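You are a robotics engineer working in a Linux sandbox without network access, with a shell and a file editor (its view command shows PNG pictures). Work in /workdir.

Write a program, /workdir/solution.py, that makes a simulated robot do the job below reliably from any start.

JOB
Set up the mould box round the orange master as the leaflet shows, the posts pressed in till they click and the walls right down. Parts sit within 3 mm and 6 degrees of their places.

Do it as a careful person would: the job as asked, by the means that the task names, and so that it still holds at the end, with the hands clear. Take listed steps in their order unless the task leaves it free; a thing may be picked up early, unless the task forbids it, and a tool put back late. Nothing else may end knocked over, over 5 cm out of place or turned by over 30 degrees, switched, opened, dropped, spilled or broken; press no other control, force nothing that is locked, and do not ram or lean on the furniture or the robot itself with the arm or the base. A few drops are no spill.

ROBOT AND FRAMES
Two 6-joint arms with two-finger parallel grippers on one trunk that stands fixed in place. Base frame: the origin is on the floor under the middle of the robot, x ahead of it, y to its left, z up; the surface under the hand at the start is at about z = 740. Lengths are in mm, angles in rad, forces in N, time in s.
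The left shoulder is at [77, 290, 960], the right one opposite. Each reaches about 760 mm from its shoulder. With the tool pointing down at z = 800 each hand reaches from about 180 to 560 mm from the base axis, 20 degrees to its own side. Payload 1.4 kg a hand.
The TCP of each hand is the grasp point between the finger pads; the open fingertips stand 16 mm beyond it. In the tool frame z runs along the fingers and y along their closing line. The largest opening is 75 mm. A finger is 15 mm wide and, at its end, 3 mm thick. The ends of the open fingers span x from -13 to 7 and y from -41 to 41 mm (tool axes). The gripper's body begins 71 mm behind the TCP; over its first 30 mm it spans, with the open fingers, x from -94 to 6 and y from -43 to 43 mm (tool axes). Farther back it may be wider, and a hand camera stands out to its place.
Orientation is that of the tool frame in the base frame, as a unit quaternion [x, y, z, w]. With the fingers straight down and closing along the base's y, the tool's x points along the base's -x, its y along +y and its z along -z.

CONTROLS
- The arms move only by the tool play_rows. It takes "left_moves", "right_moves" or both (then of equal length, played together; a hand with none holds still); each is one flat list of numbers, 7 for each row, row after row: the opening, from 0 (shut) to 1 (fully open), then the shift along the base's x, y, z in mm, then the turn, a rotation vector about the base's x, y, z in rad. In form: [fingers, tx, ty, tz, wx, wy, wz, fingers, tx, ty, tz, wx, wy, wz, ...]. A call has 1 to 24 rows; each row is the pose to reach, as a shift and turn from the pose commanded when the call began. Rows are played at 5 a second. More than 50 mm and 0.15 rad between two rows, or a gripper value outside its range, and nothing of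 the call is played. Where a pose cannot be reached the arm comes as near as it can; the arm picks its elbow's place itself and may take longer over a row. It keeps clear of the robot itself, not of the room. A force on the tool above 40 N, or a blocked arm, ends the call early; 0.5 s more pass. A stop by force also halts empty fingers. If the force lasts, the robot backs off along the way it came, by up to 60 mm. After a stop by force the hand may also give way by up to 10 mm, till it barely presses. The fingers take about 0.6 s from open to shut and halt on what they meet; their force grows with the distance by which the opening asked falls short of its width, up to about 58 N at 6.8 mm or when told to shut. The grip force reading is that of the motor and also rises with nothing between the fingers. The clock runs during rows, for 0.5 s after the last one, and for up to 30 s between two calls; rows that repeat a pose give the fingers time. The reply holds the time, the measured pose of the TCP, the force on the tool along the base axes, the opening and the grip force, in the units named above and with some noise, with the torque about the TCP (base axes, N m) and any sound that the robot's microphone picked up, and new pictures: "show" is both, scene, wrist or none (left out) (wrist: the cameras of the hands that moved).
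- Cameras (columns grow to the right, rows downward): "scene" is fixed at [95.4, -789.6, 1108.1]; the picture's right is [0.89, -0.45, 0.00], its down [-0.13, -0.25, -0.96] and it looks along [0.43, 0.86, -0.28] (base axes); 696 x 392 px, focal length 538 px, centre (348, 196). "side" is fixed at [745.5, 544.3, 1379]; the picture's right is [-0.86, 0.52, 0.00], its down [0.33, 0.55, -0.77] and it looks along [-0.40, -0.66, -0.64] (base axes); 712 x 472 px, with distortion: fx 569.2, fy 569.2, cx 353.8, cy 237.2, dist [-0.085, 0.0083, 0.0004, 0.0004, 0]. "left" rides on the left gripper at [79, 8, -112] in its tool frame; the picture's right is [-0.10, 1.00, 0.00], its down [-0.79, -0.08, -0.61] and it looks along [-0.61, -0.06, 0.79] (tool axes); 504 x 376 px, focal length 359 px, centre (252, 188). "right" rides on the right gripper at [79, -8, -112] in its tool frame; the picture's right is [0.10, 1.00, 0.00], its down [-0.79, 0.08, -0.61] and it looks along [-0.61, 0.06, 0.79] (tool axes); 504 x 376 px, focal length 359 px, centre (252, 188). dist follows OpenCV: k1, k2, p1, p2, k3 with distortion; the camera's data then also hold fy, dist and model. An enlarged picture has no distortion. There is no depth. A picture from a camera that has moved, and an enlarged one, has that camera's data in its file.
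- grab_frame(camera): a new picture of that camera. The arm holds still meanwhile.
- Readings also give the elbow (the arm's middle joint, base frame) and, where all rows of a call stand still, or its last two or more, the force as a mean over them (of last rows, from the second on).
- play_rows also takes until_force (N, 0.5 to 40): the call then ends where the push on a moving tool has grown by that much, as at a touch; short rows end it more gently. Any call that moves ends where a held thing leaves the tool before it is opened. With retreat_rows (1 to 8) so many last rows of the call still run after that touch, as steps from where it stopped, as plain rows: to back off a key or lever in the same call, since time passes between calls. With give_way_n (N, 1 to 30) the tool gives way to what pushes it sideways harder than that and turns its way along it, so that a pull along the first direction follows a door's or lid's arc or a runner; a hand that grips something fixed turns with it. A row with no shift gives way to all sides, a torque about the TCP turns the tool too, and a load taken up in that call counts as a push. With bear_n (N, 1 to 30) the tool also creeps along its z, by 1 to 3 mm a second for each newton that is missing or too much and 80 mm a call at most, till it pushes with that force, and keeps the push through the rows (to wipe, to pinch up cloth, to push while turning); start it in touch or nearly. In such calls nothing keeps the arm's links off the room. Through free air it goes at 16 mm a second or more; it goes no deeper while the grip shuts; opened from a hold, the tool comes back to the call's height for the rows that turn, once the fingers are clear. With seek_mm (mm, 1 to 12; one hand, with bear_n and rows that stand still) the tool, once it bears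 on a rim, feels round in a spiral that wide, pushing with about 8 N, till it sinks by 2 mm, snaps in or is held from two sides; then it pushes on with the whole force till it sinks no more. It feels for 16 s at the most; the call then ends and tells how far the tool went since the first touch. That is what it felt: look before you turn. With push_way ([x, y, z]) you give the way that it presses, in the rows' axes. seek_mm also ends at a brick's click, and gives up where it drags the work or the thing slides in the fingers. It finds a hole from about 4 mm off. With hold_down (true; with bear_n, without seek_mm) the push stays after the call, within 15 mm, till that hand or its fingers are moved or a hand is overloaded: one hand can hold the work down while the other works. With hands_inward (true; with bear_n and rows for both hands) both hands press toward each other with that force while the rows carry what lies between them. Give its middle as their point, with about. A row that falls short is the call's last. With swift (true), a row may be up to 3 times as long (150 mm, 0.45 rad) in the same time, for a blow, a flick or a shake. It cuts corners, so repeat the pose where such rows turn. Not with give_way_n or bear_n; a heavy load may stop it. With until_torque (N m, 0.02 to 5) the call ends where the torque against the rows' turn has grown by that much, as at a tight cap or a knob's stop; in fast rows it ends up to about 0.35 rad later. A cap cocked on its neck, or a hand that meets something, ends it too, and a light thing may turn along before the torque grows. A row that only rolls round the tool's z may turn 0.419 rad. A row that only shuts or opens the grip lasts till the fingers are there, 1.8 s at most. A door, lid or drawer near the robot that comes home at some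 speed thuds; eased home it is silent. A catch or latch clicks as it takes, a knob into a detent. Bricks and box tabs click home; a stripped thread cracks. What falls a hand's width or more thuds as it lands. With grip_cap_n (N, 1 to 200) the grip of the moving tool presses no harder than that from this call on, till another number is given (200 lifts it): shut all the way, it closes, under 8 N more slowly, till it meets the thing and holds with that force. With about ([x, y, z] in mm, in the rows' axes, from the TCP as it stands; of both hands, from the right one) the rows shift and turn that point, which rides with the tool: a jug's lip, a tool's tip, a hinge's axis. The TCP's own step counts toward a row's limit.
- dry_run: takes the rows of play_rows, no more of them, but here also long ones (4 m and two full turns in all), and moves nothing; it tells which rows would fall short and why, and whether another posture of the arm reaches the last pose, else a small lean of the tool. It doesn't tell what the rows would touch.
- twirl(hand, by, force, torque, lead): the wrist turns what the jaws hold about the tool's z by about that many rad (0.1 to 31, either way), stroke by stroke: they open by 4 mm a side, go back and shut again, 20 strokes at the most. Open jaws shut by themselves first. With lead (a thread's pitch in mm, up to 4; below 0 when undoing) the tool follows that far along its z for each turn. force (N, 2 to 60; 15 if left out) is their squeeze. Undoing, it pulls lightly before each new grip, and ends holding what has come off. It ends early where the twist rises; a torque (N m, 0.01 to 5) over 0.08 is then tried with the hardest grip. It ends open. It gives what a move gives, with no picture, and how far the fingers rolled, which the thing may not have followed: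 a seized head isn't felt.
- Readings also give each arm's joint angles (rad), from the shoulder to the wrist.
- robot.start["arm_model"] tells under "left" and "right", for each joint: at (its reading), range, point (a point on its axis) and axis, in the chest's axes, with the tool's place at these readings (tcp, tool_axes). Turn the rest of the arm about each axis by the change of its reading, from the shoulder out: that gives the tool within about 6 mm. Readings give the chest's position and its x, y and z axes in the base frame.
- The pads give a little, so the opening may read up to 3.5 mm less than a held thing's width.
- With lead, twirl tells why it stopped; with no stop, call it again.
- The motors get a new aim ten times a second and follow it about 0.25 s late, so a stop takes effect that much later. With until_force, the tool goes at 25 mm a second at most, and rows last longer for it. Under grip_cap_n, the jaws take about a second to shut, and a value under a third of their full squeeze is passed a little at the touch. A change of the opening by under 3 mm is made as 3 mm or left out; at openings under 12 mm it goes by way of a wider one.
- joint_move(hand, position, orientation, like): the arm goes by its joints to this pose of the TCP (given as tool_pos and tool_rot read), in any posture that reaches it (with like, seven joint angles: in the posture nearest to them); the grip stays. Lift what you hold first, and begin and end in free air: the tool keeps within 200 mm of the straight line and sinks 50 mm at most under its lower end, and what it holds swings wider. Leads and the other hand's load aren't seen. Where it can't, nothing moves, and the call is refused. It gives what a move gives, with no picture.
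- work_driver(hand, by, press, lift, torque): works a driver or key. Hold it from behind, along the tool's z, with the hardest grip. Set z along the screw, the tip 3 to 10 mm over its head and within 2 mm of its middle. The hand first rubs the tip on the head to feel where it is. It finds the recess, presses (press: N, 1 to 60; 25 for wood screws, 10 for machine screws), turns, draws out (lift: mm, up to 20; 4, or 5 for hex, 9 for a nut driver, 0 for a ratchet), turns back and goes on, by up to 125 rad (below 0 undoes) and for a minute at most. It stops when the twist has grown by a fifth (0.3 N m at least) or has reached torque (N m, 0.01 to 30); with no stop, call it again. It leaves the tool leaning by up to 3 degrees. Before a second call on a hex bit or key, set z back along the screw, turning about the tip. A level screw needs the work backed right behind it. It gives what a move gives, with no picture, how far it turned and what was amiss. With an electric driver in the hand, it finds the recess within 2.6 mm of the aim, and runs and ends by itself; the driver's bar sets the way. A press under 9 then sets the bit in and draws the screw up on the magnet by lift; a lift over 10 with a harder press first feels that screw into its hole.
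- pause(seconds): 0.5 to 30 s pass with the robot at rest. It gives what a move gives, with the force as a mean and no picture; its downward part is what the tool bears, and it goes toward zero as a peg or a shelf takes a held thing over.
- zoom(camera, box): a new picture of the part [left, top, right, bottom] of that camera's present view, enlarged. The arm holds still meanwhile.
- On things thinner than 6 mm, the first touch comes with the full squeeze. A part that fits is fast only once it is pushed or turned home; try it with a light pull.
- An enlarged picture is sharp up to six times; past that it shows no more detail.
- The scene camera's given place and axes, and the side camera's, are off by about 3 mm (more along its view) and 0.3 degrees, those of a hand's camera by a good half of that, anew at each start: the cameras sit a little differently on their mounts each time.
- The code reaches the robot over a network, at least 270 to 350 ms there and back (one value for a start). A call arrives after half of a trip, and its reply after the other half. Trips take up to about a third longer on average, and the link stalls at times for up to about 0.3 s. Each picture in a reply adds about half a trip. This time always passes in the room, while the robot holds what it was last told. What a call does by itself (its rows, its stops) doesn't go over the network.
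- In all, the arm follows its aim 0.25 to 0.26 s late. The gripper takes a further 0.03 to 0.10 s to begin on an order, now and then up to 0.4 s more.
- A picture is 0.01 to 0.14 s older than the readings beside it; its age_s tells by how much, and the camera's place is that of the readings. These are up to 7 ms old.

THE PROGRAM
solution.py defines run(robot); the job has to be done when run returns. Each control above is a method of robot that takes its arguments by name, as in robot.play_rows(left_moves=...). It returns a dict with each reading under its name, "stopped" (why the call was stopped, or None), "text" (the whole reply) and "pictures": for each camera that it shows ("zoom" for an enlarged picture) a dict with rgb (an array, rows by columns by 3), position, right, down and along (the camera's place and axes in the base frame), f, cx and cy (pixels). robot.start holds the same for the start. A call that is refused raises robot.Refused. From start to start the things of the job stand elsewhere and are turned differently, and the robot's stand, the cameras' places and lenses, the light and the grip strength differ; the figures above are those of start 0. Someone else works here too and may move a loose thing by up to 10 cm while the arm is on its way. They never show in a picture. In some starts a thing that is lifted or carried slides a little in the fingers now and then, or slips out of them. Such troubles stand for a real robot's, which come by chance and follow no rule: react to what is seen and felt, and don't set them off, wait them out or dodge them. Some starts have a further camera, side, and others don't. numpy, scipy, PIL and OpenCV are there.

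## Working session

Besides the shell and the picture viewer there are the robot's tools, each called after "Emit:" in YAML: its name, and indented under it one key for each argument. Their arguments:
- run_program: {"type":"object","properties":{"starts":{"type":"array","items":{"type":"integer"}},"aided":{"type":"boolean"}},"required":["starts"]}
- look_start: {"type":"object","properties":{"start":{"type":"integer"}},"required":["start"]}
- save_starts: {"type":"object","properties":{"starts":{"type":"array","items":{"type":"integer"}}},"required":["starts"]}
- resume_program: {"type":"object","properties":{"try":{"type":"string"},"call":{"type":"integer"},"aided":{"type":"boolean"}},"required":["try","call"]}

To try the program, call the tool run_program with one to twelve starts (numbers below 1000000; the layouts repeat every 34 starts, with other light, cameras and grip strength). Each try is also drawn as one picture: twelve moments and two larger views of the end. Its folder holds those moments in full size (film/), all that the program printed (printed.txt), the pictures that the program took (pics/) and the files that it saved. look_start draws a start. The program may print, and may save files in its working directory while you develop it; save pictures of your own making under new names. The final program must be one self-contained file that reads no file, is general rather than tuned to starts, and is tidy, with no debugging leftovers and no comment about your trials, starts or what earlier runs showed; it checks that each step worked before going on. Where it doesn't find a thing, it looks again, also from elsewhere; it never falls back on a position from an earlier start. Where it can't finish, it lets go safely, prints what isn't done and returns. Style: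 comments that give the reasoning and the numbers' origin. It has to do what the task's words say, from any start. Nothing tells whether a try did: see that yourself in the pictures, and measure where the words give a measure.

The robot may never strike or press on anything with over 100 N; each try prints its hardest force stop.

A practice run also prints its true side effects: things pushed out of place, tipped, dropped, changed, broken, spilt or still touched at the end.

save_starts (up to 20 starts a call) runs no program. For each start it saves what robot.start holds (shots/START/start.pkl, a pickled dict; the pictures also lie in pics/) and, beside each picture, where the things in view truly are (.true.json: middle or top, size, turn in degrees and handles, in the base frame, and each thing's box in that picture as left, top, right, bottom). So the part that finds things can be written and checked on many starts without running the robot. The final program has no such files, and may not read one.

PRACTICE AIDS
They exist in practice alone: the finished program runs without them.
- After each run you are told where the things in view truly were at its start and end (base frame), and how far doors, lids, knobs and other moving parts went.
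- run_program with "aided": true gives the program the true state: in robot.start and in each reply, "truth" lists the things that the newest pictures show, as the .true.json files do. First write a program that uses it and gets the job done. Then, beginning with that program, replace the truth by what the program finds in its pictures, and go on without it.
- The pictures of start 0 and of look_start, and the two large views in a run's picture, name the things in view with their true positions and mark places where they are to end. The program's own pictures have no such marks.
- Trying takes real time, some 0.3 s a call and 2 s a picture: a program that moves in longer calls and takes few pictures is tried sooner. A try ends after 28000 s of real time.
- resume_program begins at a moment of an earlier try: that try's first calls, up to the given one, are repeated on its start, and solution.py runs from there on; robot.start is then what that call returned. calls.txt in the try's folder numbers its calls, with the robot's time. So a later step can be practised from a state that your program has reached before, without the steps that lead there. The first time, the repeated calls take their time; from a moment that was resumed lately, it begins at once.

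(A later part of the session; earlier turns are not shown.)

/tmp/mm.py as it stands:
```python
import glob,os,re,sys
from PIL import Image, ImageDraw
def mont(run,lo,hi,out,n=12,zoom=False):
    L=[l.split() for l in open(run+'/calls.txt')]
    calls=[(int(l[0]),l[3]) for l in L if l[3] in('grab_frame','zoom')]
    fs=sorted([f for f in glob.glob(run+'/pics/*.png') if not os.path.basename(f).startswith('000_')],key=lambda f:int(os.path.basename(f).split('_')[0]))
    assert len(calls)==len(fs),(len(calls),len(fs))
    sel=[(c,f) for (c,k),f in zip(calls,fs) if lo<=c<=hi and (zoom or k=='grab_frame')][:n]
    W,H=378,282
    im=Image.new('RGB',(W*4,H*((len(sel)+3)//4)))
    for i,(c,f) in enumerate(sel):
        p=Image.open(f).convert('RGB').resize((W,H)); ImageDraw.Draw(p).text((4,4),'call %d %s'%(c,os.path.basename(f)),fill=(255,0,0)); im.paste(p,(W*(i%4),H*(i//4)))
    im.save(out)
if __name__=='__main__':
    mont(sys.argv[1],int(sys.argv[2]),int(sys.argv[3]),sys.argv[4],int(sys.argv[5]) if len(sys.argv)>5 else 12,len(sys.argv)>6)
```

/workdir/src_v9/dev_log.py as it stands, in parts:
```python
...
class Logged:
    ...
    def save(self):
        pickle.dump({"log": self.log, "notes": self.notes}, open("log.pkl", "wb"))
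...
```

View /workdir/runs/044_start434/film.png

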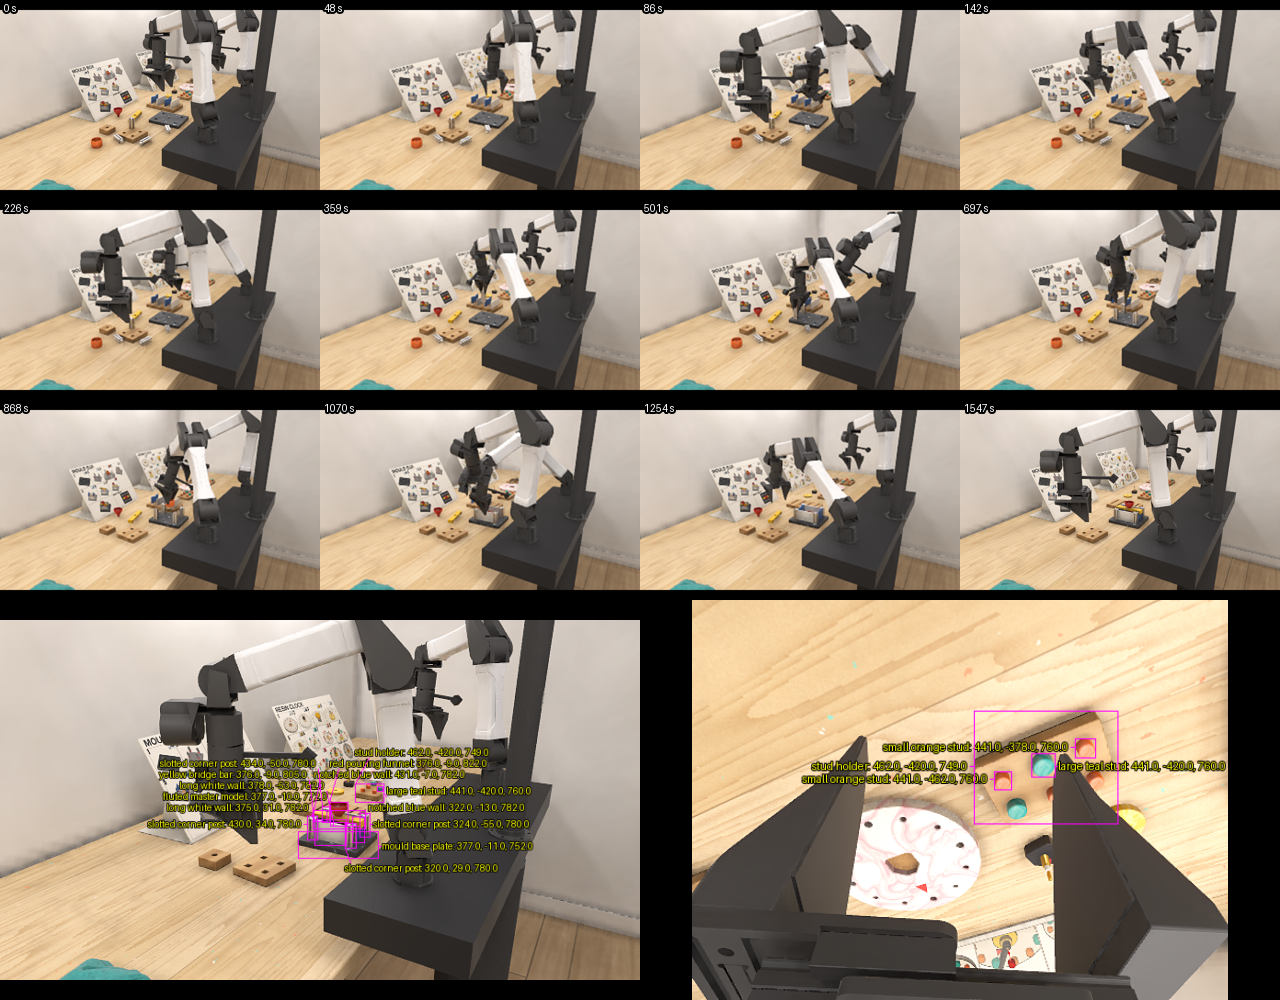

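```bash
cd /workdir; python3 - <<'E'
import sys,glob,os
from PIL import Image, ImageDraw
def pics(run):
    L=[l.split() for l in open(run+'/calls.txt')]
    calls=[(int(l[0]),l[3]) for l in L if l[3] in('grab_frame','zoom')]
    fs=sorted([f for f in glob.glob(run+'/pics/*.png') if not os.path.basename(f).startswith('000_')],key=lambda f:int(os.path.basename(f).split('_')[0]))
    return [(c,k,f) for (c,k),f in zip(calls,fs)]
spots=[('042_start400',290),('042_start404',587),('042_start411',590),('042_start409',337),('043_start413',247),('043_start416',303),('043_start419',371),('043_start422',344),('044_start434',746)]
W,H=300,224
for g in range(3):
    im=Image.new('RGB',(W*6,H*3))
    for r,(run,c) in enumerate(spots[3*g:3*g+3]):
        P=pics('runs/'+run)
        before=[p for p in P if p[0]<c][-3:]
        after=[p for p in P if p[0]>=c and p[1]=='grab_frame'][:3]
        for i,(cc,k,f) in enumerate(before+after):
            p=Image.open(f).convert('RGB').resize((W,H)); ImageDraw.Draw(p).text((4,4),'%s call %d %s'%(run[-3:],cc,k[:4]),fill=(255,0,0)); im.paste(p,(W*i,H*r))
    im.save('/tmp/spot%d.png'%g)
E
sed -n 2506,2680p solution.py
```

```text
    def build_in(self, arm, place):
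        """Carries the held part to a place on the plate and builds it in."""
        kind = arm.held.kind
        turn, opening = self.best_turn(arm, self.plate.T @ place, True)
        self.travel(arm, arm.above(self.tool_at(arm, place @ turn, kind.entry + HOVER + 10), self.height() - 10))
        arm.take_aim()
        self.watch(arm, place @ turn)
        self.measure(arm, arm.held, 8)
        # Where the pictures mislead, they do so alike each time: later tries aim a little aside.
        for aside in ((0, 0), (0, 0), (1.7, 0), (-1.7, 0), (0, 1.7), (0, -1.7)):
            turn, opening = self.best_turn(arm, self.plate.T @ place, True, turn)
            if self.enter(arm, place @ turn, aside):
                # A post that is held aslant would turn in the fingers before it clicks: it is left loose, to be taken anew.
                aslant = kind is POST and abs(arm.in_hand[2, 2]) < np.cos(39 * DEG)
                if aslant or self.seat(arm, place @ turn):
                    return self.leave(arm, place @ turn, opening)
            arm.rise(kind.entry + HOVER - self.offset(arm, place @ turn)[2], 8)
        arm.shunned.append(self.tool_at(arm, place @ turn, 0))
        arm.held.failures += 1
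        raise Trouble("the %s didn't go in" % kind.name)

    # ------------------------------------------------------------ the steps

    def todo(self):
        """The kind of part that the leaflet's next step takes; None when all are done."""
        return next((kind for kind in COUNTS if len(self.free_places(kind))), None)

    def plan(self, kind):
        """The next move for a part of this kind. One that sits loosely in its place, or has fallen, may be in the others' way."""
        if self.missing(kind):
            raise Missing("a %s is missing" % kind.name)
        parts = [thing for thing in self.of_kind(kind) if not thing.home]
        for thing in parts:
            if thing.place is None:
                thing.T = rested(thing, [slab for slab in self.things if slab.kind not in COUNTS])
        first = [thing for thing in parts if thing.place is not None] or [thing for thing in parts if thing.astray]
        for some in [first, parts] if 0 < len(first) < len(parts) else [parts]:
            move = next_move(self.arms, self.things, some, self.plate, self.free_places(kind), self.bare)
            if move:
                return move
        # What stands in a holder would take the holder along, and a round part would tip or roll.
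        loose = [thing for thing in parts if (thing.astray or thing.middle[2] < TABLE + 15) and thing.failures < 4]
        ways = [pull for thing in loose if not kind.round for pull in pulls(self.arms, self.things, thing)]
        if not ways:
            raise Moved("no way was found to move a %s" % kind.name)
        return min(ways, key=lambda pull: pull.cost)

    def make(self, move):
        """Takes a part and brings it to its place, or a stage nearer."""
        arm, thing, old_place = move.arm, move.thing, move.thing.place
        try:
            self.grasp(move)
        except Trouble as trouble:
            arm.shunned.append(move.tool)
            thing.failures += 1
            if thing.failures > 1:
                thing.place, thing.astray = None, True
                raise Moved(str(trouble))
            raise
        if old_place is not None and move.place is not None and np.allclose(old_place[:2, 3], move.place[:2, 3]):
            place = inv(self.plate.T) @ like_turn(thing.kind, self.plate.T @ move.place, arm.part)
            if thing.kind is not POST:
                self.watch(arm, place)
            self.measure(arm, thing, loose=False)
            if self.seat(arm, place):
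                return self.leave(arm, place, move.opening)
        arm.rise(LIFT + thing.kind.entry * (old_place is not None), 8)
        if move.place is not None:
            self.build_in(arm, move.place)
        elif move.goal is not None:
            self.lay_down(arm, move.goal)

    def carry_on(self, arm):
        """Plans anew for a part that is still in the hand: to a free place, down onto the table, or into the other hand."""
        thing, kind, places = arm.held, arm.held.kind, self.free_places(arm.held.kind)
        arm.clear_of(self.height())
        self.see_held(arm, [arm.picture()])
        costs = [self.turn_costs(arm, self.plate.T @ place, True)[0].min() for place in places]
        if min(costs) < AWKWARD and thing.failures < 2:
            return self.build_in(arm, places[np.argmin(costs)])
        if kind not in (WHITE, BLUE):
            for poses, onward in stopovers(self.arms, self.others(thing), kind, self.plate, places, self.bare):
                totals = onward + [self.turn_costs(arm, T, False)[0].min() for T in poses]
                if np.isfinite(totals.min()):
                    thing.failures = 0
                    return self.lay_down(arm, poses[totals.argmin()])
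        offer = meeting(arm, self.partner(arm), self.things, self.plate, places)
        if offer and (thing.failures > 1 or offer[1].cost < min(costs) + 2):
            return self.pass_on(arm, *offer)
        self.build_in(arm, places[np.argmin(costs)])

    def recover(self, trouble):
        """Gets the hands clear after something went wrong, and looks again at what may have changed."""
        for arm in (self.working, self.partner(self.working)):
            if not arm.held and arm.lowest(arm.tool[None])[0] < self.height():
                arm.grip(min(max(arm.opening, arm.width + 8), 75))
            arm.clear_of(self.height())
        if isinstance(trouble, Moved):
            self.find_plate()
            if not self.find_strays():
                self.find_all()

    def check(self):
        """Looks at the finished box from all round; a part that fits clearly better elsewhere, or nowhere, is sought anew."""
        sides = self.look_round([self.working, self.partner(self.working)], self.plate.middle + 30 * UP)
        for thing in self.built():
            seen = [(view, [cover for cover in covers if cover[1] is not thing.T]) for view, covers in sides]
            seen = [(view, covers) for view, covers in seen if shown(view, thing.kind.shape, thing.T, covers) > 0.2]
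            if seen and thing.kind is not POST:
                _, there = fit(seen, thing.kind.shape, thing.T, (0.7, 0.7, 0.7, 0.5, 0.5, 0.5), 1.5)
                T, best = fit(seen, thing.kind.shape, thing.T, (2, 2, 3, 1, 1, 1), 5)
                if max(there, best) < 0.25 or best > there + 0.15 and np.linalg.norm(gap(thing.T, T)[0]) > 3:
                    thing.place, thing.home, thing.astray = None, False, True
        if self.todo():
            raise Moved("a %s is out of its place" % self.todo().name)

    def work(self):
        """Does the leaflet's steps; after a mishap it looks again and plans anew."""
        self.calibrate()
        self.find_all()
        trouble, mishaps = None, 0
        for _ in range(MOVES):
            try:
                if trouble:
                    self.recover(trouble)
                    trouble = None
                if self.working.held:
                    self.carry_on(self.working)
                elif self.todo():
                    move = self.plan(self.todo())
                    (self.draw if isinstance(move, Pull) else self.make)(move)
                else:
                    return self.check()
            except self.mishaps as error:
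                trouble = trouble if isinstance(trouble, Moved) else error
                mishaps += 7 if isinstance(error, Missing) else 1       # three searches of the whole table are enough
                if mishaps > MISHAPS:
                    raise

    def put_away(self, arm):
        """Sets what the hand holds down on a bare spot of the table, turned as it is."""
        others, middle = self.others(arm.held), apply(arm.part, arm.held.kind.middle)
        lowest = min(apply(arm.part, arm.held.kind.corners)[:, 2].min(), apply(arm.tool, hand_points(75)[0])[:, 2].min())
        goals = [shifted(arm.tool, [*(spot - middle)[:2], TABLE + 3 - lowest])
                 for size in (60, 30) for spot in free_spots(others, size, self.bare)]
        goals = [goal for goal in goals if arm.solve(goal)[1][0] > 0.03 and clearance(goal[None], 75, others)[0] > -2]
        for goal in goals[:8]:
            with suppress(Stopped):
                self.travel(arm, goal)
                break
        self.release(arm, 75.0)

    def withdraw(self):
        """Takes both hands clear of everything, empty."""
        with suppress(*self.mishaps):
            self.recover(None)
        for arm in self.arms:
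            with suppress(*self.mishaps):
                if arm.held:
                    self.put_away(arm)
        for arm in (self.working, self.partner(self.working)):
            with suppress(*self.mishaps):
                self.park(arm)


def run(robot):
    job = Job(robot)
    try:
        job.work()
    except job.mishaps as trouble:
        print("Stopped: %s." % trouble)
    job.withdraw()
    done = [thing.kind for thing in job.built() if thing.home]
    left = ["%d x %s" % (count - done.count(kind), kind.name) for kind, count in COUNTS.items() if done.count(kind) < count]
    print("Not built in: %s." % ", ".join(left) if left else "The mould box is set up.")
```

View /tmp/spot0.png

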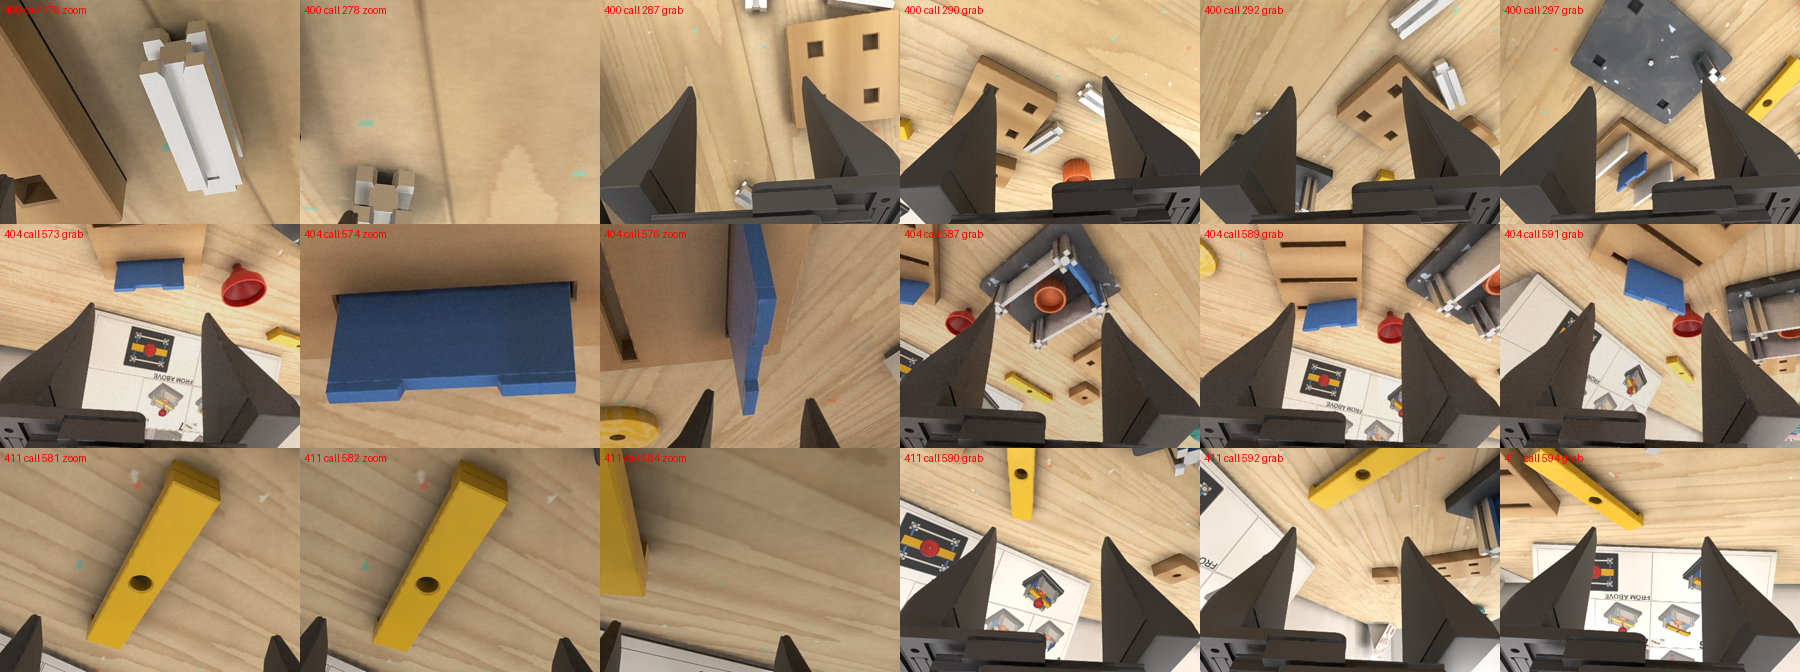

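View /tmp/spot1.png

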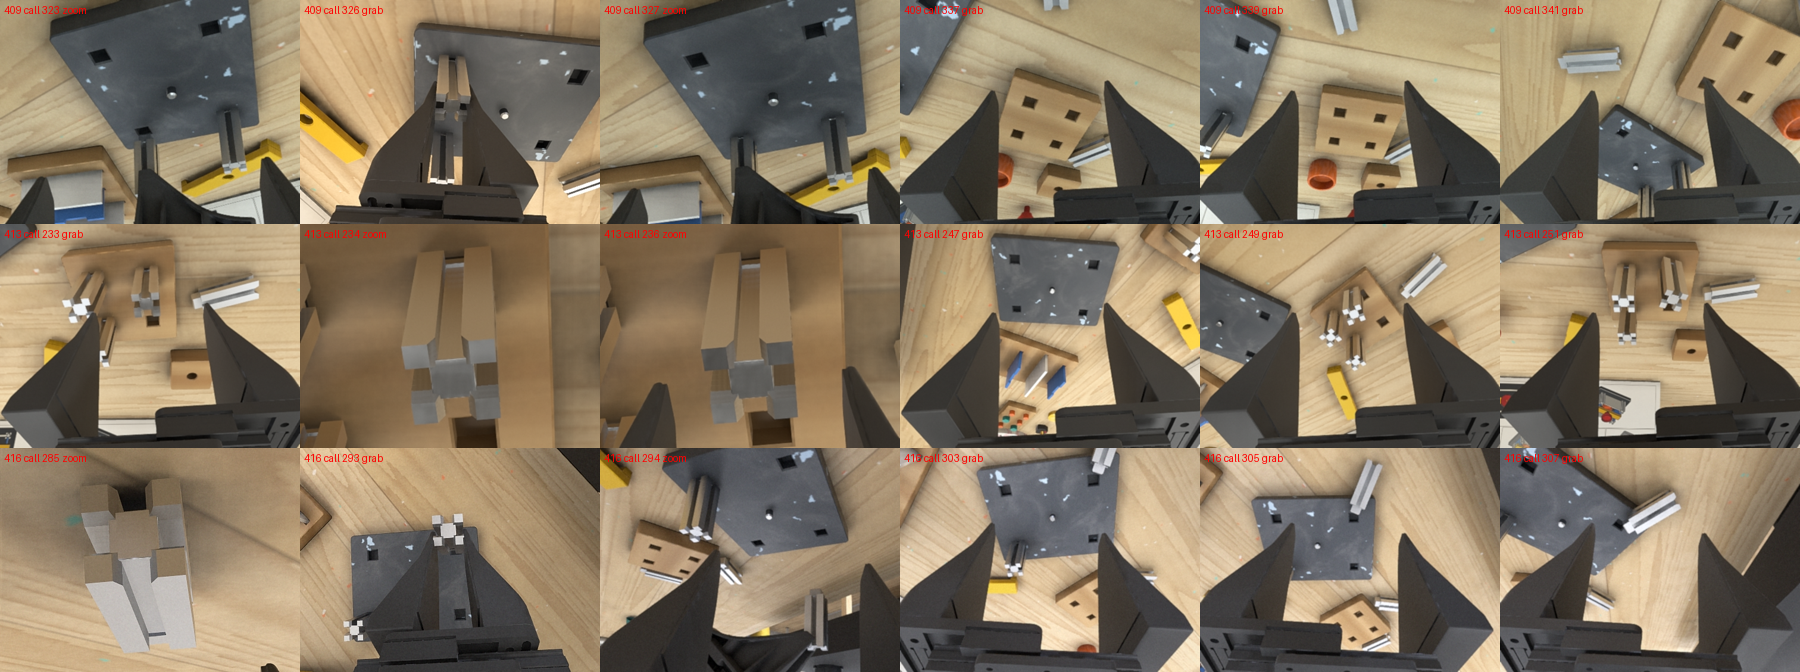

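View /tmp/spot2.png

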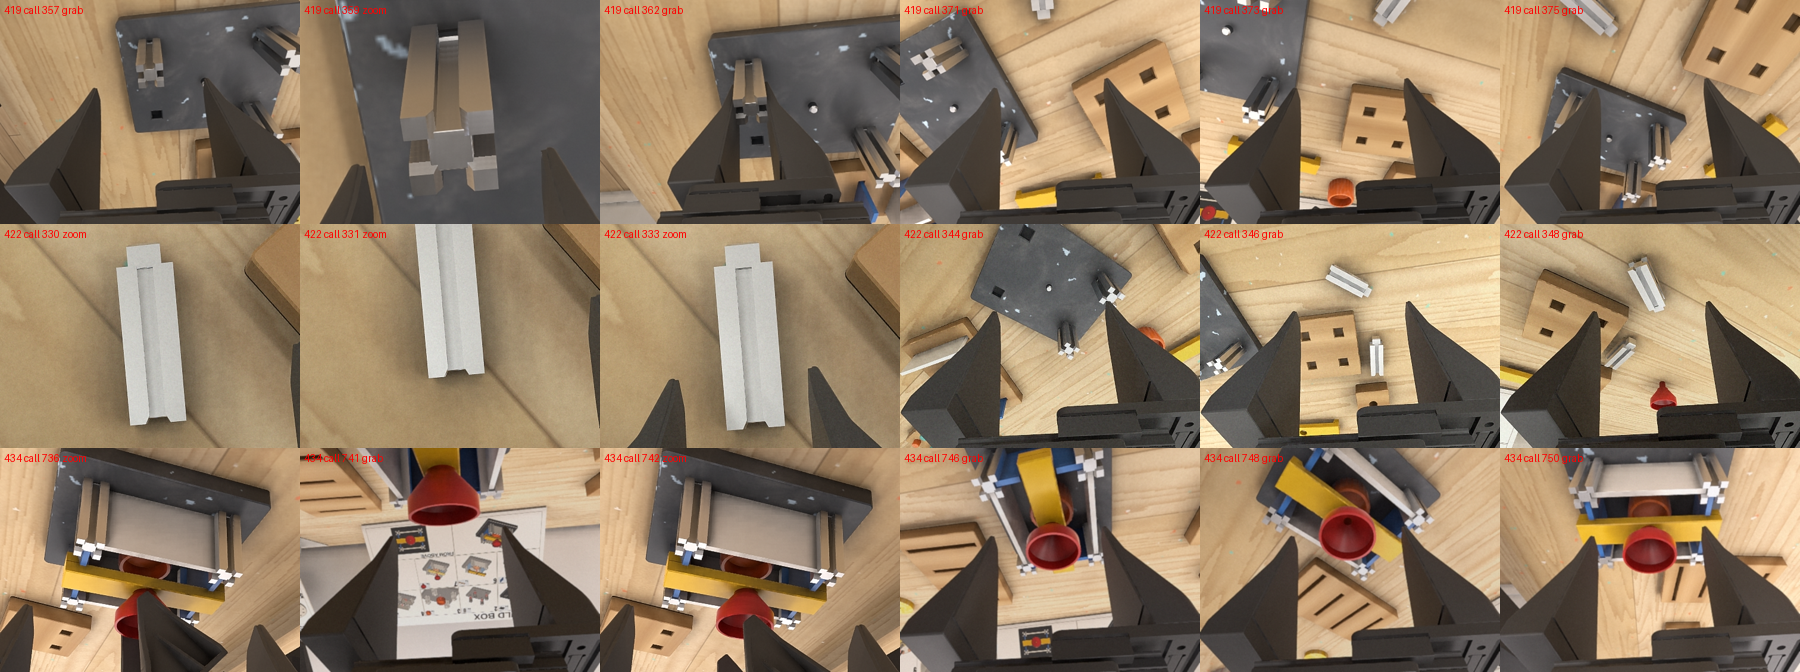

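```bash
cd /workdir; python3 /tmp/mm.py runs/043_start419 335 420 /tmp/m419.png 20; python3 /tmp/mm.py runs/042_start409 305 560 /tmp/m409.png 12; python3 /tmp/mm.py runs/042_start409 500 600 /tmp/m409b.png 16; sed -n 326,340p runs/042_start409/calls.txt; sed -n 358,372p runs/043_start419/calls.txt; sed -n 2453,2505p solution.py
```

```text
326 539.5 s grab_frame
327 540.1 s zoom
328 542.5 s play_rows
329 544.4 s play_rows
330 546.1 s play_rows
331 547.4 s play_rows
332 549.9 s play_rows
333 551.1 s play_rows
334 559.4 s play_rows
335 563.1 s play_rows
336 564.1 s joint_move
337 564.5 s grab_frame
338 566.9 s play_rows
339 567.2 s grab_frame
340 572.9 s play_rows
358 663.6 s play_rows
359 664.0 s zoom
360 666.5 s play_rows
361 668.0 s play_rows
362 668.4 s grab_frame
363 671.2 s play_rows
364 673.0 s play_rows
365 674.8 s play_rows
366 676.0 s play_rows
367 678.5 s play_rows
368 679.8 s play_rows
369 686.5 s play_rows
370 687.7 s joint_move
371 688.1 s grab_frame
372 691.8 s play_rows
    def seat(self, arm, place):
        """Takes an entered part right down; tells whether it is there."""
        if arm.held.kind is POST:
            # A post clicks at 12 to 20 N. If the robot ends the push first, it may still have clicked.
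            with suppress(Stopped):
                for force in (12, 16, 20, 24, 28):
                    if not arm.snapped:
                        self.lower(arm, place, 0, force)
            return arm.snapped
        for force in (3, 6, 9):
            # Step by step, so that a part that sticks isn't leant on.
            for height in np.arange(self.offset(arm, place)[2] - 20, 0, -20):
                self.lower(arm, place, height, 0)
                if self.offset(arm, place)[2] > height + 10:
                    return False
            self.lower(arm, place, 0, force)
            self.measure(arm, arm.held, loose=False)
            if self.offset(arm, place)[2] < 1.5:
                return True
        return False

    def release(self, arm, opening):
        """Opens the fingers and lifts them clear of the part."""
        arm.relax()
        thing = arm.let_go()
        arm.grip(opening)
        arm.clear_of(apply(thing.T, thing.kind.corners)[:, 2].max() + 8)

    def lay_down(self, arm, goal):
        """Sets the held part down on the table: to 6 mm over it, then by the shoulder alone till it rests."""
        thing = arm.held
        turn, opening = self.best_turn(arm, goal, False)
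        self.travel(arm, shifted(goal @ turn @ inv(arm.in_hand), 25 * UP))
        self.see_held(arm, [arm.picture()])
        self.land(arm, shifted(goal @ turn @ inv(arm.in_hand), 6 * UP))
        arm.sink(apply(arm.in_hand, thing.kind.middle), 10)
        self.release(arm, opening)
        thing.T, thing.astray = levelled(thing.kind, thing.T), False

    def leave(self, arm, place, opening):
        """Lets go of a part that is built in, and looks whether it stays in its place and is right down."""
        thing, clicked = arm.held, arm.snapped and arm.held.kind is POST
        thing.place = place if clicked else shifted(place, max(self.offset(arm, place)[2], 0) * UP)
        thing.astray, thing.home = False, clicked
        self.release(arm, opening)
        arm.grip(75.0)
        thing.T = self.plate.T @ thing.place
        if not clicked:
            support = self.measure(arm, thing)
            if support is not None and support < 0.3 or not self.lodge(thing):
                thing.place, thing.astray = None, True
                raise Moved("the %s didn't stay in its place" % thing.kind.name)
```

View /tmp/m419.png

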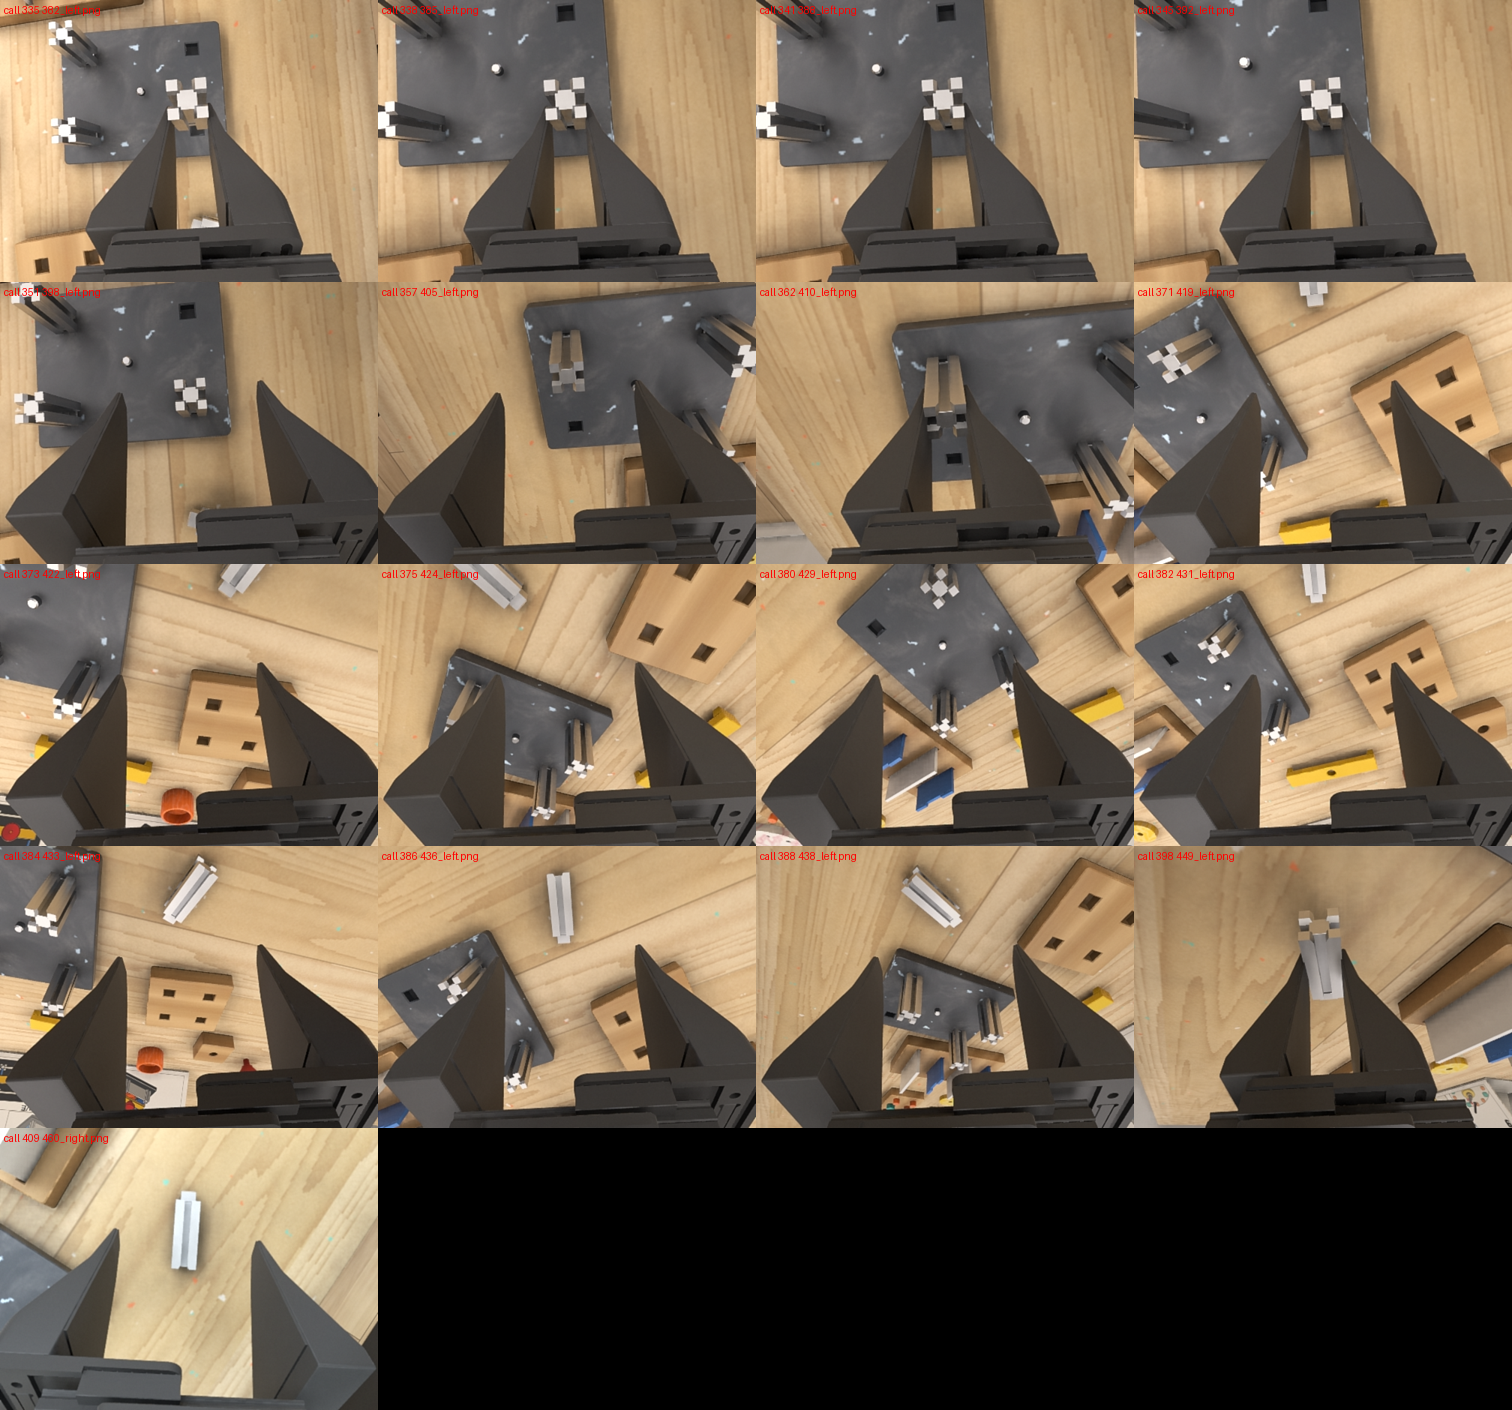

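View /tmp/m409.png

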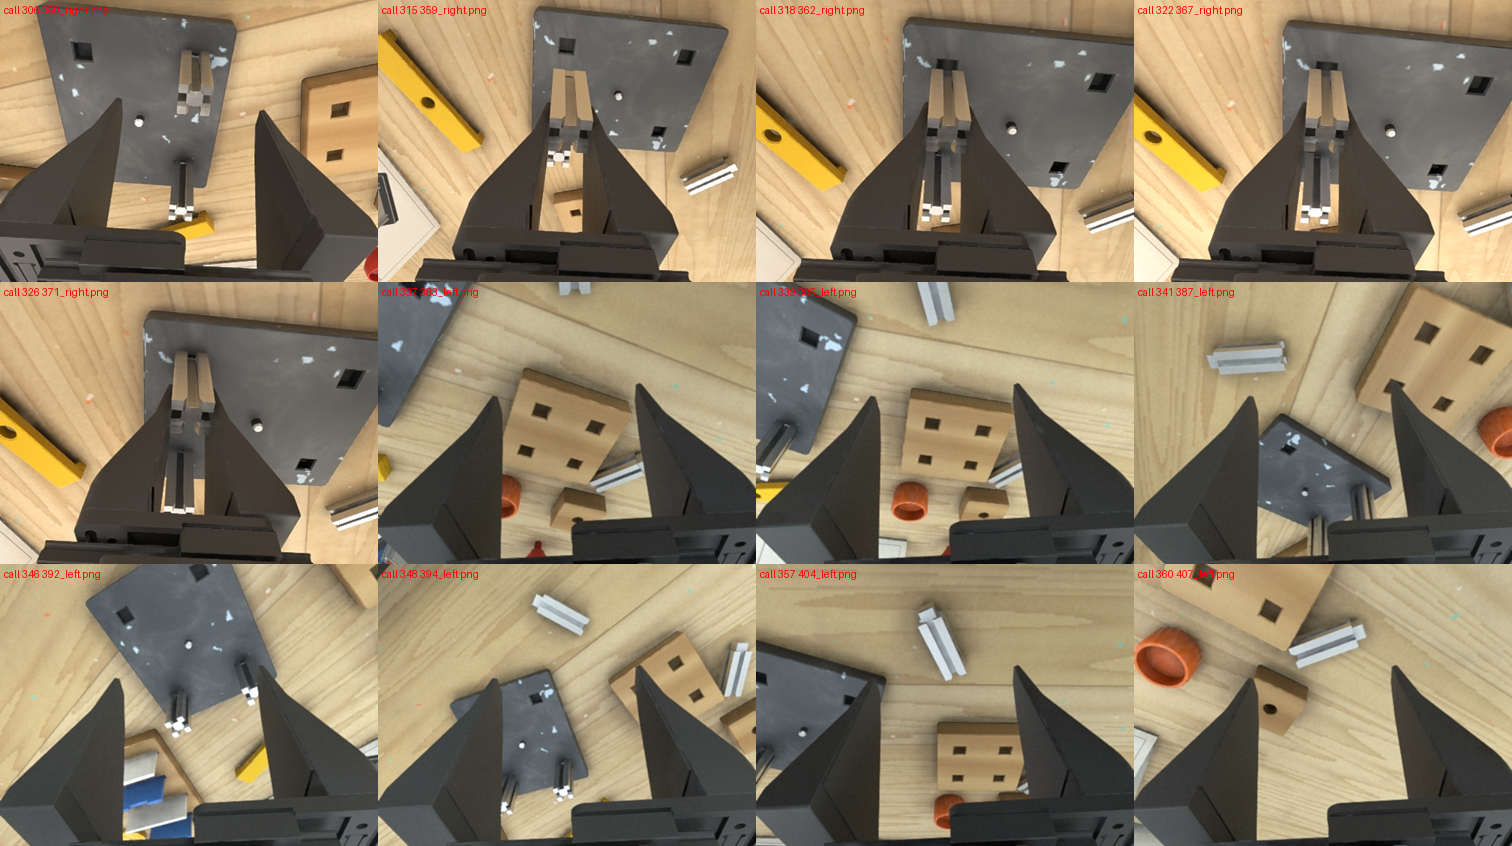

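View /tmp/m409b.png

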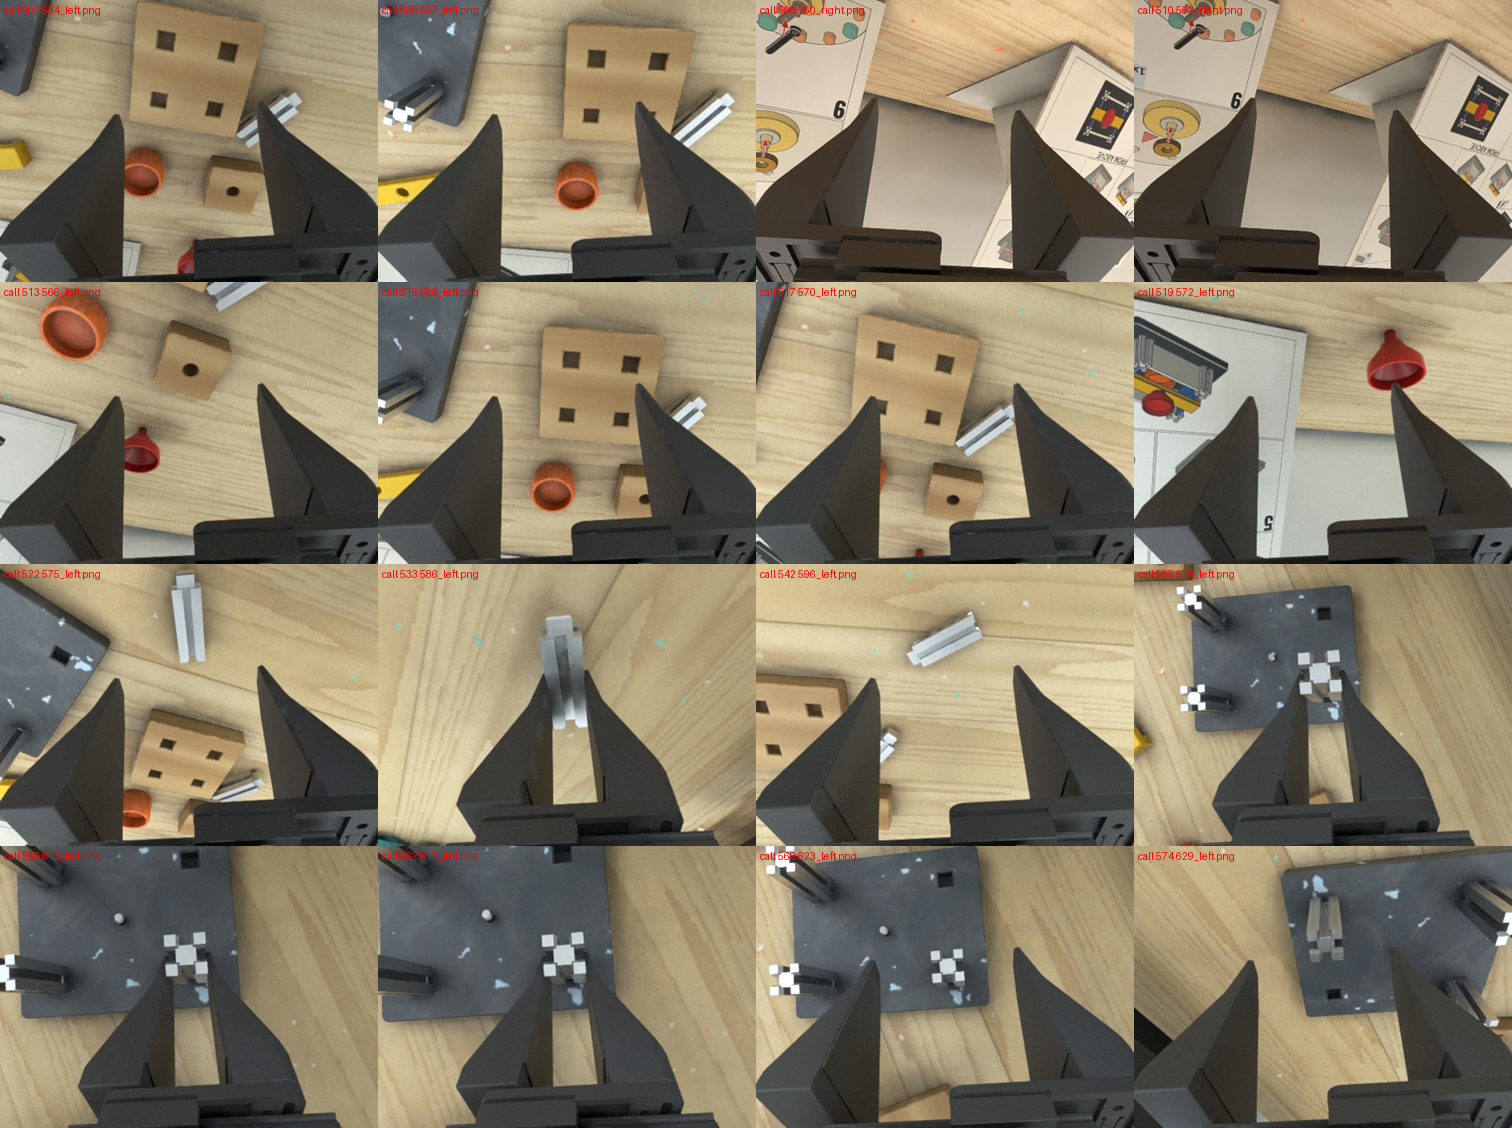

